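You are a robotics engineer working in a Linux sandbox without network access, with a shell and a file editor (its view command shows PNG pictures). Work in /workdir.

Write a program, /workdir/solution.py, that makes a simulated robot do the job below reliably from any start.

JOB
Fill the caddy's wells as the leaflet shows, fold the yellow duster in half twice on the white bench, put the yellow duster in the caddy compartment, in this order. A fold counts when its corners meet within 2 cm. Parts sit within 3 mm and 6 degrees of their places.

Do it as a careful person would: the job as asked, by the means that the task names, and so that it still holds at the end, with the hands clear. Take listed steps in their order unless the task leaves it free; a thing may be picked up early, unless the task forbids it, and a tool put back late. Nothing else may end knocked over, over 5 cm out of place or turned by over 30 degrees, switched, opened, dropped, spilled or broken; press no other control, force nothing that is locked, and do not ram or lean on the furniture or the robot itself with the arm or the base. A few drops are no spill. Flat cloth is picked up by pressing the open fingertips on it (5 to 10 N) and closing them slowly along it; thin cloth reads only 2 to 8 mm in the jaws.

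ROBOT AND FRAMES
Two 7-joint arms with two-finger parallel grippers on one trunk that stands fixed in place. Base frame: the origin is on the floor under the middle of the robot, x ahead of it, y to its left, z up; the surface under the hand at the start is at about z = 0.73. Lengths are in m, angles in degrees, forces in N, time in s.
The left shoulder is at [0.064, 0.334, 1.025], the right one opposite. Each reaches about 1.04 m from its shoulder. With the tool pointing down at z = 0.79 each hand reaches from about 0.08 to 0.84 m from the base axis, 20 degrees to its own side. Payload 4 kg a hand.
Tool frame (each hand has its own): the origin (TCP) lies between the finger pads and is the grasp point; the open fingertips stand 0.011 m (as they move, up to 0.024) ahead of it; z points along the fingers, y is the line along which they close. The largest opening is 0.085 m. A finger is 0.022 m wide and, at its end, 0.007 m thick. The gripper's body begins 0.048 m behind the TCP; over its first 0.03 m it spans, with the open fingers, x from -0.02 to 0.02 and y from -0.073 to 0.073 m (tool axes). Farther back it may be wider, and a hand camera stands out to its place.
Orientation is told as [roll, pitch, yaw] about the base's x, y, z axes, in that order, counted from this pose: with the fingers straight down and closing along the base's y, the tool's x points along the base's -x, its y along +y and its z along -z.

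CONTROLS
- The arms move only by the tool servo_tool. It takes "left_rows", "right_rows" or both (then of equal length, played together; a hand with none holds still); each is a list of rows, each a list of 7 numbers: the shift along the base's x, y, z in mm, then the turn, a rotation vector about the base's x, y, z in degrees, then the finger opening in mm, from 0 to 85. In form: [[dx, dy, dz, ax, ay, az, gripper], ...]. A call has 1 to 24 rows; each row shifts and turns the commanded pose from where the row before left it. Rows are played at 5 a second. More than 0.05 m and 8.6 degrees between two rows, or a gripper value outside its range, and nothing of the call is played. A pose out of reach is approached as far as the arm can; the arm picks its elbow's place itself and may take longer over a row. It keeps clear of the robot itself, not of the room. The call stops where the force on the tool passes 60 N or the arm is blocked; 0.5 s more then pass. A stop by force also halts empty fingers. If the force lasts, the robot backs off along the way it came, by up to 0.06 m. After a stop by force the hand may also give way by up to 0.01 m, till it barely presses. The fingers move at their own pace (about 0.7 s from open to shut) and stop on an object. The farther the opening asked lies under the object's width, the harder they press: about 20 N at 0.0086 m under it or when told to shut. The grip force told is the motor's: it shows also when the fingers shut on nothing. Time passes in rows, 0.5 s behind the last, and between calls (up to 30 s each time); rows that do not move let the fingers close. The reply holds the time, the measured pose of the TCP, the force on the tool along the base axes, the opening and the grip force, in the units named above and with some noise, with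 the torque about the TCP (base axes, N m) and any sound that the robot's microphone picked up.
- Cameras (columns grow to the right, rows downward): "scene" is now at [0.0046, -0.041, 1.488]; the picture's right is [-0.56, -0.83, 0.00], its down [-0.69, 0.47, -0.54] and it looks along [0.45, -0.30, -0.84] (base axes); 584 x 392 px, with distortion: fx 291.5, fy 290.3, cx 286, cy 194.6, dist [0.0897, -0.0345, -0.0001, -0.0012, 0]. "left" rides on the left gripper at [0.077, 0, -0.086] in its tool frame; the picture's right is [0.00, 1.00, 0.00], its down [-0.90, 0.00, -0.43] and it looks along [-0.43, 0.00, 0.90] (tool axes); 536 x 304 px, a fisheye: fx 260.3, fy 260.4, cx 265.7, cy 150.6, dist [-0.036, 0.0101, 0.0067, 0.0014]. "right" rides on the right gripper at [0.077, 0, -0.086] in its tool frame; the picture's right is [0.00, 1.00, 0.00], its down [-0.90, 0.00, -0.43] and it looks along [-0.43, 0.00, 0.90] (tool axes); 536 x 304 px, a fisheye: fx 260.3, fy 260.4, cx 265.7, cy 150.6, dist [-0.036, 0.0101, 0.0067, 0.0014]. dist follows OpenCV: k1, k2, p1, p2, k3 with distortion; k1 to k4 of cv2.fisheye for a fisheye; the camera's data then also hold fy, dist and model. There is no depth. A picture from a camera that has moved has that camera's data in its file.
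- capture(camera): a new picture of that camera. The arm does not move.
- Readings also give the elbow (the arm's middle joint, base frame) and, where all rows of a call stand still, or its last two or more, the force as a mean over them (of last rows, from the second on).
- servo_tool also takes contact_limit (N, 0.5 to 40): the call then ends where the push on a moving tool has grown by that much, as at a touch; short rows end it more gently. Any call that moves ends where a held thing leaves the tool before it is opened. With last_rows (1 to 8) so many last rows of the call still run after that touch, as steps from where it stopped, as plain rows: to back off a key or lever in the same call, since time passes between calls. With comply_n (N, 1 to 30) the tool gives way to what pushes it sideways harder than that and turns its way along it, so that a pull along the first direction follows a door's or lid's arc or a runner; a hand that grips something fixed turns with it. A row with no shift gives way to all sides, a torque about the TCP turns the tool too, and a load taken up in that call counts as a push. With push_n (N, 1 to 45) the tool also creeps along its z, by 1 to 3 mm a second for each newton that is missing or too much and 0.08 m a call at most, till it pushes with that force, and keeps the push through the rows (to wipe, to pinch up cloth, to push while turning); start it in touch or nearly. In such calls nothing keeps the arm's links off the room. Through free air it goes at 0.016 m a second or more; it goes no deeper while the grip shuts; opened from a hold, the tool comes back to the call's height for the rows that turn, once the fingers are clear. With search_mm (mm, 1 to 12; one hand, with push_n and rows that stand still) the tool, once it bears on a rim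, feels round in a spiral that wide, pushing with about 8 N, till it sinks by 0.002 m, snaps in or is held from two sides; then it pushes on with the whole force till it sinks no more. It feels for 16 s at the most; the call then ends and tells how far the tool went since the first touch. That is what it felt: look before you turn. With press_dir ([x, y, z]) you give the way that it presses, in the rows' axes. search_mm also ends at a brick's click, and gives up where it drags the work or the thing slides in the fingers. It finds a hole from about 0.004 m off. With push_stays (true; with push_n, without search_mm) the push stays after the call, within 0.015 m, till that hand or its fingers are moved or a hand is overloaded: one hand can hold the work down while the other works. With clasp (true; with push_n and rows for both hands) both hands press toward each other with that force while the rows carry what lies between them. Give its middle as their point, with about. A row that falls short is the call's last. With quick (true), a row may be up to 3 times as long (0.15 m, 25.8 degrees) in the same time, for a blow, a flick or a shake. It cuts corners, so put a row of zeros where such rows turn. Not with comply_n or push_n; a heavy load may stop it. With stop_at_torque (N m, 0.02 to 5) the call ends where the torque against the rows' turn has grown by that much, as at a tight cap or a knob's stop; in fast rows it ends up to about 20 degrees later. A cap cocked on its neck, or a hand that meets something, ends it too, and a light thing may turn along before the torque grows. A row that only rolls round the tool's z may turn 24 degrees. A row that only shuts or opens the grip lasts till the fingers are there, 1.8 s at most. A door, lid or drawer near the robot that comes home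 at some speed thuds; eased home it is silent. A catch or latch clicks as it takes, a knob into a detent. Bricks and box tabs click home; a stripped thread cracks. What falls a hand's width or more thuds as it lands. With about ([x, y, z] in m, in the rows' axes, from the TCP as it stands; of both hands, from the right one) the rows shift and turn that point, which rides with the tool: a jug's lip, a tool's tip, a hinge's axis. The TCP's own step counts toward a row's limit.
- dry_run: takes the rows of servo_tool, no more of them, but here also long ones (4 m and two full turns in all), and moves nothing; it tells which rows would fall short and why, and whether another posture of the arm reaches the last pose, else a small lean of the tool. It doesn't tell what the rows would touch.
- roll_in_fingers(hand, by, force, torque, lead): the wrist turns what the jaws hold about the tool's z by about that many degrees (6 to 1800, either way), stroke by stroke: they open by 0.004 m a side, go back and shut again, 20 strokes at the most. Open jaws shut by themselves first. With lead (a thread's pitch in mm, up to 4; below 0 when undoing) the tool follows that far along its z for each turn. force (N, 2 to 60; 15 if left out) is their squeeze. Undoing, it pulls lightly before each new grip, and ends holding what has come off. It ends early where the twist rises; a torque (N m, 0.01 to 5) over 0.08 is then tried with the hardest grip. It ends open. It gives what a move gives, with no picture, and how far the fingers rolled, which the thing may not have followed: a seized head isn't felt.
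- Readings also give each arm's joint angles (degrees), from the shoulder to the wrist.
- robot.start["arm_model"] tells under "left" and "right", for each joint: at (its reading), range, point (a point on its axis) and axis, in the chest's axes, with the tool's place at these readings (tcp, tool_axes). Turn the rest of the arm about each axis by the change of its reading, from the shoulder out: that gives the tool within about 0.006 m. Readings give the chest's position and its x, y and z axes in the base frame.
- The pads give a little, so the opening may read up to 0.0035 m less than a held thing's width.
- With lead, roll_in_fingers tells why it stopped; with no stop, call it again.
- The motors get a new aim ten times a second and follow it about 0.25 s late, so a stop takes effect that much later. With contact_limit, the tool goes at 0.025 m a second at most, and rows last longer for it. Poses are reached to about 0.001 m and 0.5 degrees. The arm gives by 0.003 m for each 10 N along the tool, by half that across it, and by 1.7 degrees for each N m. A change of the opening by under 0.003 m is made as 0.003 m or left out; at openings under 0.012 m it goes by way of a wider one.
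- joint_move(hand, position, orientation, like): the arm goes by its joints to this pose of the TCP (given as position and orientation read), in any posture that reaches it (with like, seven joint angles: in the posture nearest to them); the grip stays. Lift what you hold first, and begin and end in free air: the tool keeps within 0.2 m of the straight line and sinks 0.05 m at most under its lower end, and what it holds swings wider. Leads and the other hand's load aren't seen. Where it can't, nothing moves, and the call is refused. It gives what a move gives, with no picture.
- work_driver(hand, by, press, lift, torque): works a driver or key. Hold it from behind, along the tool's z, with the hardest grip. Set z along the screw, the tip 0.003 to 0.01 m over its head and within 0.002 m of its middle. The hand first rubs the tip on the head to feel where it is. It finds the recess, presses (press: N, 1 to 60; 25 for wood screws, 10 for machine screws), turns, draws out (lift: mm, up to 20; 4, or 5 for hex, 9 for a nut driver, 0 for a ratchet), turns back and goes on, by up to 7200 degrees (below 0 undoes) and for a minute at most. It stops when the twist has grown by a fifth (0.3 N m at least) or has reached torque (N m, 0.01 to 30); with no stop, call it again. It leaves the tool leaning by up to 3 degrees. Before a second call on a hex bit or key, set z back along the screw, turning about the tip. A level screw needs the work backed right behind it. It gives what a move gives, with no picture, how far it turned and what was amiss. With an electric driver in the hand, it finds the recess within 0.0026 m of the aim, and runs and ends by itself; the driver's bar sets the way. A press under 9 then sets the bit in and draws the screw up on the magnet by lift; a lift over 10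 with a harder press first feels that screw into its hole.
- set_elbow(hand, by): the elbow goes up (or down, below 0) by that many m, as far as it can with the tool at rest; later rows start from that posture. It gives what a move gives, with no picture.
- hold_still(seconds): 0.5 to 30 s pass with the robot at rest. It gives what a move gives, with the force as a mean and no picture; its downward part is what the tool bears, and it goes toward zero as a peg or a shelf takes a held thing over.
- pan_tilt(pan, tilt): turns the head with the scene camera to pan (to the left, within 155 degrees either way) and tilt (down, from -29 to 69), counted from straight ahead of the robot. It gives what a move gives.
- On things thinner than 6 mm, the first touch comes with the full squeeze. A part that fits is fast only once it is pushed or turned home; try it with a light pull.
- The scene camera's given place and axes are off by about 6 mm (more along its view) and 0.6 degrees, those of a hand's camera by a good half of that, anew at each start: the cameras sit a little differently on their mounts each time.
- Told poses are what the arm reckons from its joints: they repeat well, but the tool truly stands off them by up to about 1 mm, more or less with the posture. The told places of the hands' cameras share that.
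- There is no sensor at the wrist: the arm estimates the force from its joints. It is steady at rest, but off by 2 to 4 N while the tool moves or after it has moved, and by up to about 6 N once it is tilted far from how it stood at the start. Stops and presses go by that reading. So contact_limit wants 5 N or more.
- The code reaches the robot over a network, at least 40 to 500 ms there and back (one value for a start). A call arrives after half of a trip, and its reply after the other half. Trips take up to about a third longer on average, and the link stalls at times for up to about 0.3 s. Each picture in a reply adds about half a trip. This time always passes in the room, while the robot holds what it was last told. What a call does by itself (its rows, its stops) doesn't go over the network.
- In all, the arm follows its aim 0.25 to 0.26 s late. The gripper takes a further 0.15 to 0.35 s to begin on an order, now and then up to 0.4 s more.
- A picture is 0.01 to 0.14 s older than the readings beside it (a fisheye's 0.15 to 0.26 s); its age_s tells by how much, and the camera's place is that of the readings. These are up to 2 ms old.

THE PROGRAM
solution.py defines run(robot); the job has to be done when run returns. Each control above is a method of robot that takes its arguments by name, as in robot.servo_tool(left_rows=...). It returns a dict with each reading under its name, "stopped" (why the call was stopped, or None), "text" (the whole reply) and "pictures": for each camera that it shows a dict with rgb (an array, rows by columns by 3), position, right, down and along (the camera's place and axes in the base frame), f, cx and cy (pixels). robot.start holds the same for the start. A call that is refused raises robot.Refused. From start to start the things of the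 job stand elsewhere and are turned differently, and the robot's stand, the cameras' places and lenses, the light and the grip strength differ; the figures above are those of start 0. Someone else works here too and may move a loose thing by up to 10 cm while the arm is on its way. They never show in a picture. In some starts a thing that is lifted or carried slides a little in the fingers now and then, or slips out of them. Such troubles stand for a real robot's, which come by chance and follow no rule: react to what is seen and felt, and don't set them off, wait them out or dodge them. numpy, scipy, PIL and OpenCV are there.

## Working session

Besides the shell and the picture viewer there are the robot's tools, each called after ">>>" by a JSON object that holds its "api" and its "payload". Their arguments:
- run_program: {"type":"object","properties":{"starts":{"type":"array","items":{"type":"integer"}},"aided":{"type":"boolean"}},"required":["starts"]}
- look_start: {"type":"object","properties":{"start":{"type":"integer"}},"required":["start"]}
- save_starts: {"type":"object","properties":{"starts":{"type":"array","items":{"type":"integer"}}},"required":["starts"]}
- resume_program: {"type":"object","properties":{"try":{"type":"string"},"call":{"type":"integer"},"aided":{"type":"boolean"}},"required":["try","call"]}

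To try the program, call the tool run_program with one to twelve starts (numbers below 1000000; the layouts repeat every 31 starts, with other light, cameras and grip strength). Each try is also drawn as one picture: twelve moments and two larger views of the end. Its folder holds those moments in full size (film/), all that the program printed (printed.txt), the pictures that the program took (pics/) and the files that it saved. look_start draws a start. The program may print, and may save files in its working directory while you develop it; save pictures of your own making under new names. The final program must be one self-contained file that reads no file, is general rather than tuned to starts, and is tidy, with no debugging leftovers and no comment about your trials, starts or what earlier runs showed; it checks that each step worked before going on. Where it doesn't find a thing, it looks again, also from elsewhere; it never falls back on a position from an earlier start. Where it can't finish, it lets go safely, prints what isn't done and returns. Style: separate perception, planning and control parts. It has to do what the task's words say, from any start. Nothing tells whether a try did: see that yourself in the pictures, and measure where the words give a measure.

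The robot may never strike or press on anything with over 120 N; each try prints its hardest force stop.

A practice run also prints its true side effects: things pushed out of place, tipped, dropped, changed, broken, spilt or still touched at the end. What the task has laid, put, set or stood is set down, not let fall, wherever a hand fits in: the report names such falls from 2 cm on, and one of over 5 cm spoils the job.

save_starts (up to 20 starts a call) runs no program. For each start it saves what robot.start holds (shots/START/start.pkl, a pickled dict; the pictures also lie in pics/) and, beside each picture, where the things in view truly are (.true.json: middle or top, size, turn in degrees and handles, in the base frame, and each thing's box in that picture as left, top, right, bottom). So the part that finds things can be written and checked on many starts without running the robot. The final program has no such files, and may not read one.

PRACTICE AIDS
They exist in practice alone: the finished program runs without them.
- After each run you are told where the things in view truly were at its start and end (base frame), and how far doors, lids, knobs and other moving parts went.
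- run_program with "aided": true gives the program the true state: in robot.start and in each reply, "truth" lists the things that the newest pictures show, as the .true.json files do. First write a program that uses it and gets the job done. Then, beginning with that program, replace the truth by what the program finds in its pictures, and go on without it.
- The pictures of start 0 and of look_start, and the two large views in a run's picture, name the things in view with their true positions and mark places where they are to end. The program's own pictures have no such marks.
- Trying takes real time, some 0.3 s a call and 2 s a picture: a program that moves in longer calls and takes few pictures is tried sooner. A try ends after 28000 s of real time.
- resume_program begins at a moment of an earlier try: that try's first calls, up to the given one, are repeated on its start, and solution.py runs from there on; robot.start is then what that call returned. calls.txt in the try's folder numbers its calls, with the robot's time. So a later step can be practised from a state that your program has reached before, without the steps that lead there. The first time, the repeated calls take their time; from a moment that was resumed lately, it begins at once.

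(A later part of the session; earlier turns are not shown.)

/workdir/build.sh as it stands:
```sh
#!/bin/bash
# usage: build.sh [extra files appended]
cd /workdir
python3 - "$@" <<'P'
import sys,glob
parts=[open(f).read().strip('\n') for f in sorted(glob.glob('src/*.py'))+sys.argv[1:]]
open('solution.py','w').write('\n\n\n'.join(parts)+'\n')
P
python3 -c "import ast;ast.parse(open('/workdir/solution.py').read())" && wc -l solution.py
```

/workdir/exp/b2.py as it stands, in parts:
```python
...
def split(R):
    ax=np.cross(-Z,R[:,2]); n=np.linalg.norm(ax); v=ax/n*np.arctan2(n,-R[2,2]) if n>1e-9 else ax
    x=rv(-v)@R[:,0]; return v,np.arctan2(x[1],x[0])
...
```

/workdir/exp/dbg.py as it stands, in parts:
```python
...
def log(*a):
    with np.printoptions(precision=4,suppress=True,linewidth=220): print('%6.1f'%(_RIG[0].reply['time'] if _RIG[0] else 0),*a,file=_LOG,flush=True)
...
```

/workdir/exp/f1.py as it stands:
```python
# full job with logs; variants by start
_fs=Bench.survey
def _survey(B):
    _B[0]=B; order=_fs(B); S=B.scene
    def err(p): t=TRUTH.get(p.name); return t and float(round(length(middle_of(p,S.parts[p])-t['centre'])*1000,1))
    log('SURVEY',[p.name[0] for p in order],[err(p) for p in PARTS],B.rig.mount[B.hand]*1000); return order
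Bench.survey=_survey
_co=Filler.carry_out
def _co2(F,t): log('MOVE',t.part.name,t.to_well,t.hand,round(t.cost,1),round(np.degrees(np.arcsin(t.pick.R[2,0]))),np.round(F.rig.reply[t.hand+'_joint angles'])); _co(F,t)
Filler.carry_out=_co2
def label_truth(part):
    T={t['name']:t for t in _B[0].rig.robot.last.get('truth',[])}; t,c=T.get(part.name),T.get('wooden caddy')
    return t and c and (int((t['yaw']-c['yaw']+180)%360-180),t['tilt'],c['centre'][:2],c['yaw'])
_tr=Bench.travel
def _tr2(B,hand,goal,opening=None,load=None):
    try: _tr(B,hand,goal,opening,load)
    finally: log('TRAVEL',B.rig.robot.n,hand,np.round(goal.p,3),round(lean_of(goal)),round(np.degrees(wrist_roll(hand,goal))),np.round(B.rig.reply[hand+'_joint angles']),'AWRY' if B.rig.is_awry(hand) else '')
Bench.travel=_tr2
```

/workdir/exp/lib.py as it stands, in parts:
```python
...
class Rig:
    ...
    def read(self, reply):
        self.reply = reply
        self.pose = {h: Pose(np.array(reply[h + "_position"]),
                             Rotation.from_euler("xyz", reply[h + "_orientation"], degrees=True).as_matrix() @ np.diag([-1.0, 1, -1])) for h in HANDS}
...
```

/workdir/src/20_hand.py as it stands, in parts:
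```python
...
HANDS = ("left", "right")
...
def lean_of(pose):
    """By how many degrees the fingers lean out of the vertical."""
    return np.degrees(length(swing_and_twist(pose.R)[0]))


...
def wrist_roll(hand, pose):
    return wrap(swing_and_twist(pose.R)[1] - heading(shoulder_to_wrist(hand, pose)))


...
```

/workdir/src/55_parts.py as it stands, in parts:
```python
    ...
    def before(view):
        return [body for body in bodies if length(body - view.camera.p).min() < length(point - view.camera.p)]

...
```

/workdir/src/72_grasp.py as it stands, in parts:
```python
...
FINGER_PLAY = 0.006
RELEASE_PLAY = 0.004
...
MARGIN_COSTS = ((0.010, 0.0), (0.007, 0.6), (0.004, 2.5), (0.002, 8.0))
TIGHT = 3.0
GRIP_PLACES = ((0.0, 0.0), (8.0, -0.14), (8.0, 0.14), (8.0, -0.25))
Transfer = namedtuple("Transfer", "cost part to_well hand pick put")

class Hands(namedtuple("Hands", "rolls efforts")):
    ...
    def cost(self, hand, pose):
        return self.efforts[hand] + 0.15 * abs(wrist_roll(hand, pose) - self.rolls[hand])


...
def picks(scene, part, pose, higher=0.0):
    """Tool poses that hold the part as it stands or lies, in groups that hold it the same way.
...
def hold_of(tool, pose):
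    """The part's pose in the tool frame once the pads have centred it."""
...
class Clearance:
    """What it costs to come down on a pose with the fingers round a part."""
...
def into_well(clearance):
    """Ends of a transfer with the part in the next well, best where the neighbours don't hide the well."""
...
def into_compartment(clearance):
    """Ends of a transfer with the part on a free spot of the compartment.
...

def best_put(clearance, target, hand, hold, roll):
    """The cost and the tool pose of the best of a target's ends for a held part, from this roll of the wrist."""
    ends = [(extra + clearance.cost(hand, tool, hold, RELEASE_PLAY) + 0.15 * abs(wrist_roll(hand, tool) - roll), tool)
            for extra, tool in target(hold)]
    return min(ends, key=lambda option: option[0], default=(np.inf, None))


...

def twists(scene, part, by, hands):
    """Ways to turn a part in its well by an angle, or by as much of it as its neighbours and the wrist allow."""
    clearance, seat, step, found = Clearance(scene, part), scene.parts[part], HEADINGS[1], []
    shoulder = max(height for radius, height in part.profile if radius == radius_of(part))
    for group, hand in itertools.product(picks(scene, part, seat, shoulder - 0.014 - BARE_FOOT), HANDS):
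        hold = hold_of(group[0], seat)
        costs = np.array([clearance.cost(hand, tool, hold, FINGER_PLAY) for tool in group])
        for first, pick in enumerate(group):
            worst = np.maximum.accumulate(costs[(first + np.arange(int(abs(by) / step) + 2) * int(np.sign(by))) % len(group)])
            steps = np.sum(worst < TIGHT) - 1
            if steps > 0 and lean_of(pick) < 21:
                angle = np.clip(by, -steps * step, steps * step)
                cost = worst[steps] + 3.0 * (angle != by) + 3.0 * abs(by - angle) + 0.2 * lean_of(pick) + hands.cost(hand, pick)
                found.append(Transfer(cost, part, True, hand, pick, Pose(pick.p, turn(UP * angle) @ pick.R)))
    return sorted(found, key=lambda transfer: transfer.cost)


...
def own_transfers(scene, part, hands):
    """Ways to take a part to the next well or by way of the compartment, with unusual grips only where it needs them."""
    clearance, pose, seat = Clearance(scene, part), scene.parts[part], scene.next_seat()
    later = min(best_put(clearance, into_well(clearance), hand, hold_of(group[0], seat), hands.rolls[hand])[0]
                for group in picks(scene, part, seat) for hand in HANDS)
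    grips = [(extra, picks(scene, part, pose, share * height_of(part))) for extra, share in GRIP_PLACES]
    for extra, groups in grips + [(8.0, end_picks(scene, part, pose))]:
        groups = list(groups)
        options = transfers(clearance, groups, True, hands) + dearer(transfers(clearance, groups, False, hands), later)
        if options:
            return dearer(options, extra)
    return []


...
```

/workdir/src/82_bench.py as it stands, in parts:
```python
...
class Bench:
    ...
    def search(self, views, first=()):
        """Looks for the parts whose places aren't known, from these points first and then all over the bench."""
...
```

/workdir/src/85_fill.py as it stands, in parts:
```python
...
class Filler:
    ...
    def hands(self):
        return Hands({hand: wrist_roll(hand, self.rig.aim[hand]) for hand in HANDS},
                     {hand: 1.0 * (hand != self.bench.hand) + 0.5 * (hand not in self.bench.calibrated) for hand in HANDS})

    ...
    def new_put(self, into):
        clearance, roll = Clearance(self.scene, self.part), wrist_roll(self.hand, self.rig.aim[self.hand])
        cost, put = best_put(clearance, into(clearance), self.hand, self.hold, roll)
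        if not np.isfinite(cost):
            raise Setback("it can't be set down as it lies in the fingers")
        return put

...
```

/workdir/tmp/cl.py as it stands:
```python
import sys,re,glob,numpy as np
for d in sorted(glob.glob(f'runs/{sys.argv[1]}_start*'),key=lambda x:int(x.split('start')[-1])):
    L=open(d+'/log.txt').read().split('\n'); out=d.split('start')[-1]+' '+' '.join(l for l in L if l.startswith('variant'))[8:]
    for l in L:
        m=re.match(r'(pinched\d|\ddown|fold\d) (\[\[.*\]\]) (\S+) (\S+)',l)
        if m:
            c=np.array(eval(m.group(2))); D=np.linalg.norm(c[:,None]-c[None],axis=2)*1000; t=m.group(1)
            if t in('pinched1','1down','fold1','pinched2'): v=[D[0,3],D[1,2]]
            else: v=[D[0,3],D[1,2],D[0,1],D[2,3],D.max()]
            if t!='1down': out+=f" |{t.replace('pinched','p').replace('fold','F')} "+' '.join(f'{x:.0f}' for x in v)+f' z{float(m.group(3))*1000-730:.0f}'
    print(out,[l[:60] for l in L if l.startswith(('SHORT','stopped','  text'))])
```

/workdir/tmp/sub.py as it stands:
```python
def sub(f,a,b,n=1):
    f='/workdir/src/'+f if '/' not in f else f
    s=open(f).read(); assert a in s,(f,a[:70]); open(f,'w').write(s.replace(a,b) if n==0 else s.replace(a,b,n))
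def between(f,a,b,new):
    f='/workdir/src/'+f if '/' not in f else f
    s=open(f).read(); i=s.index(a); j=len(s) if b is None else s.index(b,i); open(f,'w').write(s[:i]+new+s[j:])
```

```bash
cd /workdir; cat > tmp/g1.py <<'E'
import glob,re,sys,numpy as np
def corners(l): return np.array([list(map(int,m.split())) for m in re.findall(r'\((-?\d+ -?\d+ -?\d+)\)',l)])
rows=[]
for f in sorted(sum([glob.glob('runs/%s_*/log.txt'%r) for r in sys.argv[1:]],[])):
    L=open(f).read().split('\n'); g=lambda t:next((l for l in L[::-1] if 'REL '+t+' ' in l),None)
    if not g('swung') or 'not seen' in g('swung') or 'not seen' in g('fold1'): continue
    c0,c1,c2=corners(g('pinched')),corners(g('fold1')),corners(g('swung'))
    far=np.argsort(c0[:,0])[2:]; near=np.argsort(c0[:,0])[:2]
    fl,fr=far[np.argsort(-c0[far,1])]; nl,nr=near[np.argsort(-c0[near,1])]
    pin=re.search(r'\[(.*)\]',g('pinched'))[1]
    r=np.r_[(c1[fl]-c1[nl])[:2],(c1[fr]-c1[nr])[:2],(c2[fl]-c2[nl])[:2],(c2[fr]-c2[nr])[:2]]; rows.append(r)
    print(f[5:17],pin,'| fold1 far-near L',r[:2],'R',r[2:4],'| swung L',r[4:6],'R',r[6:])
print(np.mean(rows,0).round(1),np.std(rows,0).round(1))
E
python3 tmp/g1.py 053 054
```

```text
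053_start612 105, 110, 111, 110 | fold1 far-near L [ 7 -1] R [6 4] | swung L [-2 10] R [-3  0]
053_start626 102, 111, 111, 107 | fold1 far-near L [ 8 -1] R [5 3] | swung L [-2 11] R [-4  1]
053_start656 104, 109, 111, 108 | fold1 far-near L [10 -2] R [4 3] | swung L [-1 12] R [-3  0]
053_start660 105, 110, 111, 109 | fold1 far-near L [14  0] R [6 5] | swung L [-2 14] R [-4  2]
053_start662 105, 108, 111, 108 | fold1 far-near L [ 8 -2] R [4 4] | swung L [-1 10] R [-4  2]
053_start663 106, 108, 111, 109 | fold1 far-near L [10 -1] R [5 3] | swung L [-1 11] R [-4  1]
053_start664 104, 111, 111, 109 | fold1 far-near L [10 -1] R [6 3] | swung L [-1 11] R [-1  3]
053_start666 105, 109, 110, 110 | fold1 far-near L [11 -1] R [6 3] | swung L [-1 11] R [-2  3]
053_start667 105, 109, 112, 108 | fold1 far-near L [ 8 -2] R [4 3] | swung L [-1  9] R [-1 -1]
053_start669 105, 110, 112, 108 | fold1 far-near L [ 8 -1] R [5 4] | swung L [-2 11] R [-2  0]
053_start670 106, 110, 108, 109 | fold1 far-near L [ 8 -1] R [5 3] | swung L [-1 10] R [-2  0]
053_start671 103, 111, 111, 109 | fold1 far-near L [ 7 -1] R [5 1] | swung L [0 9] R [-1  2]
054_start667 105, 109, 111, 108 | fold1 far-near L [ 7 -3] R [5 3] | swung L [-2  9] R [-3  0]
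054_start682 105, 109, 111, 109 | fold1 far-near L [ 9 -3] R [17 -2] | swung L [2 9] R [ 0 12]
054_start683 107, 106, 111, 109 | fold1 far-near L [ 6 -2] R [6 2] | swung L [0 7] R [-1  3]
054_start684 107, 106, 110, 109 | fold1 far-near L [ 8 -1] R [5 4] | swung L [-3 10] R [-3  0]
054_start685 105, 111, 112, 107 | fold1 far-near L [ 7 -1] R [6 4] | swung L [-3  9] R [-3  3]
054_start686 105, 109, 111, 109 | fold1 far-near L [ 8 -2] R [4 3] | swung L [1 9] R [-1  3]
054_start689 104, 112, 112, 107 | fold1 far-near L [ 8 -1] R [5 4] | swung L [-2  9] R [-3  0]
054_start690 103, 111, 111, 107 | fold1 far-near L [11 -2] R [5 2] | swung L [-1 14] R [-3  0]
054_start692 106, 108, 110, 110 | fold1 far-near L [ 8 -1] R [2 7] | swung L [-2 10] R [-4  0]
054_start696 101, 111, 112, 107 | fold1 far-near L [10 -1] R [4 3] | swung L [-2 12] R [-2  0]
054_start699 105, 108, 110, 109 | fold1 far-near L [ 9 -2] R [6 3] | swung L [-1 10] R [-2  1]
[ 8.7 -1.4  5.5  3.1 -1.2 10.3 -2.4  1.5] [1.7 0.7 2.6 1.6 1.1 1.6 1.2 2.6]
```

```bash
cd /workdir; cat > tmp/e.py <<'E'
from sub import *
f='src/72_grasp.py'
sub(f,'''TIGHT = 3.0
''','''TIGHT = 3.0
EMPTY_ROLL_COST, LADEN_ROLL_COST = 0.1, 0.17
''')
sub(f,'''self.efforts[hand] + 0.15 * abs(''','''self.efforts[hand] + EMPTY_ROLL_COST * abs(''')
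between(f,'def best_put(','def twists(','''def best_put(clearance, target, hand, hold, starts):
    """Of starts, each a cost and a tool pose, and a target's ends for a held part, the best two with their cost."""
    ends = [(extra + clearance.cost(hand, tool, hold, RELEASE_PLAY), tool) for extra, tool in target(hold)]
    if not ends:
        return np.inf, None, None
    (before, rolls), (after, end_rolls) = (np.transpose([(cost, wrist_roll(hand, tool)) for cost, tool in options])
                                           for options in (starts, ends))
    costs = before[:, None] + after + LADEN_ROLL_COST * abs(rolls[:, None] - end_rolls)
    start, end = np.unravel_index(np.argmin(costs), costs.shape)
    return costs[start, end], starts[start][1], ends[end][1]


def transfers(clearance, groups, to_well, hands):
    """Ways to move a part into the next well, or else the compartment, one for each hand and group of picks."""
    part, found = clearance.part, []
    target = into_well(clearance) if to_well else into_compartment(clearance)
    for group, hand in itertools.product(groups, HANDS):
        hold = hold_of(group[0], clearance.scene.parts[part])
        starts = [(clearance.cost(hand, tool, hold, FINGER_PLAY) + hands.cost(hand, tool) + 0.04 * lean_of(tool), tool) for tool in group]
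        if any(np.isfinite(cost) for cost, _ in starts):
            cost, pick, put = best_put(clearance, target, hand, hold, starts)
            found.append(Transfer(cost, part, to_well, hand, pick, put))
    return [transfer for transfer in found if np.isfinite(transfer.cost)]


''')
sub(f,'''hold_of(group[0], seat), hands.rolls[hand])[0]''','''hold_of(group[0], seat), [(0.0, tool) for tool in group])[0]''')
sub('src/85_fill.py','''        clearance, roll = Clearance(self.scene, self.part), wrist_roll(self.hand, self.rig.aim[self.hand])
        cost, put = best_put(clearance, into(clearance), self.hand, self.hold, roll)
''','''        clearance = Clearance(self.scene, self.part)
        cost, _, put = best_put(clearance, into(clearance), self.hand, self.hold, [(0.0, self.rig.aim[self.hand])])
''')
E
cp -r src tmp/src_054; cat tmp/plan.py; PYTHONPATH=tmp:$PYTHONPATH python3 tmp/plan.py > tmp/plan_old.txt 2>&1; PYTHONPATH=tmp python3 tmp/e.py; PYTHONPATH=tmp:$PYTHONPATH python3 tmp/plan.py > tmp/plan_new.txt 2>&1; paste -d'\n' tmp/plan_old.txt tmp/plan_new.txt | cut -c1-220
```

```text
from dev import *
import time
SC=pickle.load(open('tmp/sc23.pkl','rb'))
def truth_scene(s):
    T=tab.truth(s); B=tframe(T['white bench']); t=T.get('polishing kit leaflet'); L=moved(tframe(t,.73),-tframe(t).R[:,0]*.0945) if t else Pose(place(B,[.095,.03,0]),B.R)
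    sc=Scene(B,tframe(T['wooden caddy'],CADDY_TOP),L); t=T.get('polishing project board'); sc.board=tframe(t) if t else Pose(place(B,[-.095,.18,0]),B.R)
    for p in PARTS:
        t=T[p.name]; sc.parts[p]=Pose(*SC[s][4][p.name]) if t['tilt']>10 else upright(*t['centre'][:2],t['foot_top_z'][0],0)
    return sc
if __name__=='__main__':
  for s in (map(int,sys.argv[1:]) if sys.argv[1:] else range(31)):
    sc=truth_scene(s); rolls={h:0 for h in HANDS}; hc={h:0 for h in HANDS}; o=[]; t0=time.time()
    for k,p in enumerate(PARTS):
        for n in range(6):
            R=next_transfers(sc,p,Hands(rolls,hc))
            if not R: o.append('NONE'); break
            t=R[0]; hold=hold_of(t.pick,sc.parts[t.part]); o.append('%s%s%s %.1f t%d/%d'%(t.part.name[0],'W' if t.to_well else 'C',t.hand[0],t.cost,round(np.degrees(np.arcsin(t.pick.R[2,0]))),round(hold_tilt(hold))))
            hc={h:1.5*(h!=t.hand) for h in HANDS}; rolls[t.hand]=wrist_roll(t.hand,t.put); sc.parts[t.part]=compose(t.put,hold)
            if t.to_well: break
        sc.filled.append(p); sc.parts[p]=sc.seat(k)
    print(s,' | '.join(o),round(time.time()-t0,1))
0 gWr 0.0 t0/0 | oWr 1.3 t-12/-12 | bWr 0.0 t0/0 | wWr 0.2 t0/0 | rWr 0.1 t0/0 4.4
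0 gWr 0.0 t0/0 | oWr 1.2 t-12/-12 | bWr 0.0 t0/0 | wWr 0.2 t0/0 | rWr 0.1 t0/0 5.0
1 gWr 1.0 t-20/-20 | oWl 1.8 t0/0 | bWl 0.0 t0/0 | wWl 0.0 t0/0 | rWl 0.3 t-6/-6 3.9
1 gWr 0.9 t-20/-20 | oWl 1.8 t0/0 | bWl 0.0 t0/0 | wWl 0.0 t0/0 | rWl 0.3 t-6/-6 4.6
2 gWl 0.0 t0/0 | oWl 0.3 t0/0 | bWl 0.0 t0/0 | wWl 0.3 t0/0 | rWl 0.0 t0/0 4.3
2 gWl 0.0 t0/0 | oWl 0.2 t0/0 | bWl 0.0 t0/0 | wWl 0.3 t0/0 | rWl 0.0 t0/0 5.1
3 gWl 1.1 t-20/-20 | oWl 0.3 t0/0 | bWl 0.1 t0/0 | wWl 0.0 t0/0 | rWl 0.3 t-6/-6 3.3
3 gWl 1.0 t-20/-20 | oWl 0.2 t0/0 | bWl 0.1 t0/0 | wWl 0.0 t0/0 | rWl 0.3 t-6/-6 4.0
4 gWl 0.0 t0/0 | oWl 3.9 t-20/-20 | bWl 0.5 t-12/-12 | wWl 0.0 t0/0 | rWl 0.4 t0/0 5.4
4 gWl 0.0 t0/0 | oWl 3.8 t-20/-20 | bWl 0.5 t-12/-12 | wWl 0.0 t0/0 | rWl 0.3 t0/0 6.3
5 gWl 0.0 t0/0 | oWl 0.1 t0/0 | bWl 0.0 t0/0 | wWl 0.1 t0/0 | rWl 0.2 t0/0 4.4
5 gWl 0.0 t0/0 | oWl 0.2 t0/0 | bWl 0.0 t0/0 | wWl 0.1 t0/0 | rWl 0.1 t0/0 5.2
6 gWl 0.0 t0/0 | bCl 15.3 t0/0 | oCl 11.2 t0/91 | oCl 8.4 t-30/60 | oWl 0.0 t0/0 | bWl 0.0 t0/0 | wWl 0.1 t0/0 | rWl 1.7 t-12/-12 8.8
6 gWl 0.0 t0/0 | bCl 15.1 t0/0 | oCl 11.0 t0/91 | oCl 8.4 t-30/60 | oWl 0.0 t0/0 | bWl 0.0 t0/0 | wWl 0.0 t0/0 | rWl 1.5 t-12/-12 10.0
7 gWl 1.0 t-12/-12 | oWl 0.3 t0/0 | bWl 0.1 t0/0 | wWl 0.0 t0/0 | rWl 1.1 t-12/-12 3.9
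7 gWl 0.8 t-12/-12 | oWl 0.2 t0/0 | bWl 0.2 t0/0 | wWl 0.0 t0/0 | rWl 1.0 t-12/-12 4.6
8 gWl 0.0 t0/0 | oWl 0.0 t0/0 | bWl 0.0 t0/0 | wWl 0.2 t0/0 | rWl 0.0 t0/0 4.2
8 gWl 0.0 t0/0 | oWl 0.0 t0/0 | bWl 0.0 t0/0 | wWl 0.2 t0/0 | rWl 0.0 t0/0 4.9
9 gWr 0.6 t-12/-12 | oWr 0.4 t0/0 | bWr 0.2 t0/0 | wWr 0.0 t0/0 | rWr 0.0 t0/0 4.2
9 gWr 0.6 t-12/-12 | oWr 0.2 t0/0 | bWr 0.2 t0/0 | wWr 0.0 t0/0 | rWr 0.0 t0/0 4.9
10 gWl 0.1 t0/0 | oWl 0.6 t-6/-6 | bWl 0.3 t-6/-6 | wWl 1.1 t-12/-12 | rWl 1.1 t-12/-12 3.7
10 gWl 0.0 t0/0 | oWl 0.5 t-6/-6 | bWl 0.3 t-6/-6 | wWl 1.1 t-12/-12 | rWl 1.0 t-12/-12 4.5
11 gWl 0.0 t0/0 | oWl 0.0 t0/0 | bWl 0.2 t0/0 | wWl 0.8 t-6/-6 | rWl 0.7 t6/6 3.9
11 gWl 0.0 t0/0 | oWl 0.0 t0/0 | bWl 0.1 t0/0 | wWl 0.7 t-6/-6 | rWl 0.7 t6/6 4.8
12 gWr 0.1 t0/0 | oWr 0.1 t0/0 | bWr 0.0 t0/0 | wWr 0.0 t0/0 | rWr 0.7 t0/0 3.9
12 gWr 0.1 t0/0 | oWr 0.1 t0/0 | bWr 0.0 t0/0 | wWr 0.0 t0/0 | rWr 0.7 t0/0 4.7
13 gWl 0.0 t0/0 | oWl 1.1 t-12/-12 | bWl 0.0 t0/0 | wWl 0.2 t0/0 | rCl 7.9 t-20/-20 | rWl 0.3 t0/0 5.0
13 gWl 0.0 t0/0 | oWl 1.1 t-12/-12 | bWl 0.0 t0/0 | wWl 0.1 t0/0 | rCl 7.8 t-20/-20 | rWl 0.2 t0/0 5.9
14 gWl 0.0 t0/0 | oWl 0.6 t6/6 | bWl 0.0 t0/0 | wWl 1.3 t-12/-12 | rWl 0.2 t-6/-6 4.4
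14 gWl 0.0 t0/0 | oWl 0.6 t6/6 | bWl 0.0 t0/0 | wWl 1.2 t-12/-12 | rWl 0.2 t-6/-6 5.2
15 gWl 0.1 t0/0 | oWl 0.1 t0/0 | bWl 0.1 t0/0 | wWr 1.8 t0/0 | rWr 0.0 t0/0 4.5
15 gWl 0.0 t0/0 | oWl 0.1 t0/0 | bWl 0.0 t0/0 | wWr 1.7 t0/0 | rWr 0.0 t0/0 5.4
16 gWl 0.0 t0/0 | oWl 0.6 t6/6 | bWl 0.0 t0/0 | wCl 12.4 t30/118 | wCl 8.3 t-30/60 | wWl 0.1 t0/0 | rWl 0.0 t0/0 8.4
16 gWl 0.0 t0/0 | oWl 0.6 t-6/-6 | bWl 0.0 t0/0 | wCl 12.4 t-30/-118 | wCl 7.9 t40/-50 | wWl 0.1 t0/0 | rWl 0.0 t0/0 9.7
17 gWr 0.4 t-6/-6 | oWr 0.4 t0/0 | bWr 0.0 t0/0 | wWr 0.0 t0/0 | rWr 0.0 t0/0 3.9
17 gWr 0.4 t-6/-6 | oWr 0.3 t0/0 | bWr 0.0 t0/0 | wWr 0.0 t0/0 | rWr 0.0 t0/0 4.8
18 gWl 0.0 t0/0 | oWl 0.0 t0/0 | bWl 1.3 t-20/-20 | wWl 0.3 t0/0 | rWl 0.0 t0/0 4.0
18 gWl 0.0 t0/0 | oWl 0.0 t0/0 | bWl 1.2 t-20/-20 | wWl 0.2 t0/0 | rWl 0.0 t0/0 4.8
19 gWl 0.1 t0/0 | oWl 0.3 t0/0 | bWl 0.1 t0/0 | wWl 1.2 t0/0 | rWl 0.8 t-20/-20 3.8
19 gWl 0.1 t0/0 | oWl 0.2 t0/0 | bWl 0.0 t0/0 | wWl 1.2 t0/0 | rWl 0.8 t-20/-20 4.5
20 gWl 0.1 t0/0 | oWl 0.1 t0/0 | wCr 18.3 t12/12 | bCr 11.8 t10/101 | bCr 7.9 t-40/50 | bWr 0.0 t0/0 | wWr 0.0 t0/0 | rWr 0.0 t0/0 13.8
20 gWl 0.1 t0/0 | oWl 0.1 t0/0 | wCr 18.3 t12/12 | bCr 11.7 t10/101 | bCr 7.9 t50/-40 | bWr 0.3 t0/0 | wWr 0.0 t0/0 | rWr 0.0 t0/0 15.0
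21 gWl 0.0 t0/0 | oWl 0.0 t0/0 | bWl 0.0 t0/0 | wWl 0.0 t0/0 | rWl 0.0 t0/0 4.2
21 gWl 0.0 t0/0 | oWl 0.0 t0/0 | bWl 0.0 t0/0 | wWl 0.0 t0/0 | rWl 0.0 t0/0 4.8
22 gWl 0.0 t0/0 | oWl 0.0 t0/0 | bWl 0.0 t0/0 | wWl 0.2 t0/0 | rWl 0.0 t0/0 4.2
22 gWl 0.0 t0/0 | oWl 0.0 t0/0 | bWl 0.0 t0/0 | wWl 0.2 t0/0 | rWl 0.0 t0/0 4.9
23 gWl 0.0 t0/0 | oWl 0.3 t-6/-6 | bWl 0.0 t0/0 | wWl 2.1 t-20/-20 | rWl 0.0 t0/0 4.1
23 gWl 0.0 t0/0 | oWl 0.3 t-6/-6 | bWl 0.0 t0/0 | wWl 2.0 t-20/-20 | rWl 0.0 t0/0 4.8
24 gWl 0.8 t-12/-12 | oWl 0.7 t0/0 | bWl 0.0 t0/0 | wWl 0.2 t0/0 | rWl 0.0 t0/0 4.1
24 gWl 0.7 t-12/-12 | oWl 0.3 t0/0 | bWl 0.0 t0/0 | wWl 0.2 t0/0 | rWl 0.0 t0/0 4.9
25 gWr 0.1 t0/0 | oWr 3.6 t-12/-12 | bWr 0.0 t0/0 | wWr 0.7 t6/6 | rWr 0.0 t0/0 6.2
25 gWr 0.1 t0/0 | oWr 3.6 t-12/-12 | bWr 0.0 t0/0 | wWr 0.7 t0/0 | rWr 0.0 t0/0 7.3
26 gWl 0.0 t0/0 | wCl 15.5 t0/0 | oCl 11.5 t10/101 | oCl 8.2 t-30/60 | oWl 0.0 t0/0 | bWl 0.0 t0/0 | wWl 0.0 t0/0 | rWl 0.4 t-6/-6 10.4
26 gWl 0.0 t0/0 | wCl 15.5 t0/0 | oCl 11.5 t10/101 | oCl 8.2 t-30/60 | oWl 0.0 t0/0 | bWl 0.0 t0/0 | wWl 0.0 t0/0 | rWl 0.4 t-6/-6 11.9
27 gWl 0.3 t2/-6 | oWl 0.0 t0/0 | bWl 1.1 t-12/-12 | wWl 1.3 t12/12 | rWr 1.8 t0/0 4.2
27 gWl 0.1 t-1/-12 | oWl 0.0 t0/0 | bWl 1.1 t-12/-12 | wWl 1.2 t12/12 | rWr 1.7 t0/0 4.9
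28 gWl 0.0 t0/0 | oWl 0.2 t0/0 | bWl 0.0 t0/0 | wWl 0.8 t0/0 | rWl 0.0 t0/0 3.9
28 gWl 0.0 t0/0 | oWl 0.1 t0/0 | bWl 0.0 t0/0 | wWl 0.8 t0/0 | rWl 0.0 t0/0 4.6
29 gWl 0.0 t0/0 | oWl 0.0 t0/0 | bWl 0.0 t0/0 | wWl 0.0 t0/0 | rWl 0.0 t0/0 4.3
29 gWl 0.0 t0/0 | oWl 0.0 t0/0 | bWl 0.0 t0/0 | wWl 0.0 t0/0 | rWl 0.0 t0/0 4.9
30 gWr 0.0 t0/0 | oWr 0.4 t0/0 | bWr 1.3 t-12/-12 | wWr 0.0 t0/0 | rWr 0.0 t0/0 4.5
30 gWr 0.0 t0/0 | oWr 0.2 t0/0 | bWr 1.2 t-12/-12 | wWr 0.0 t0/0 | rWr 0.0 t0/0 5.0
```

```bash
cd /workdir; ./build.sh exp/dbg.py exp/cl.py exp/f1.py
```

```text
2911 solution.py
```

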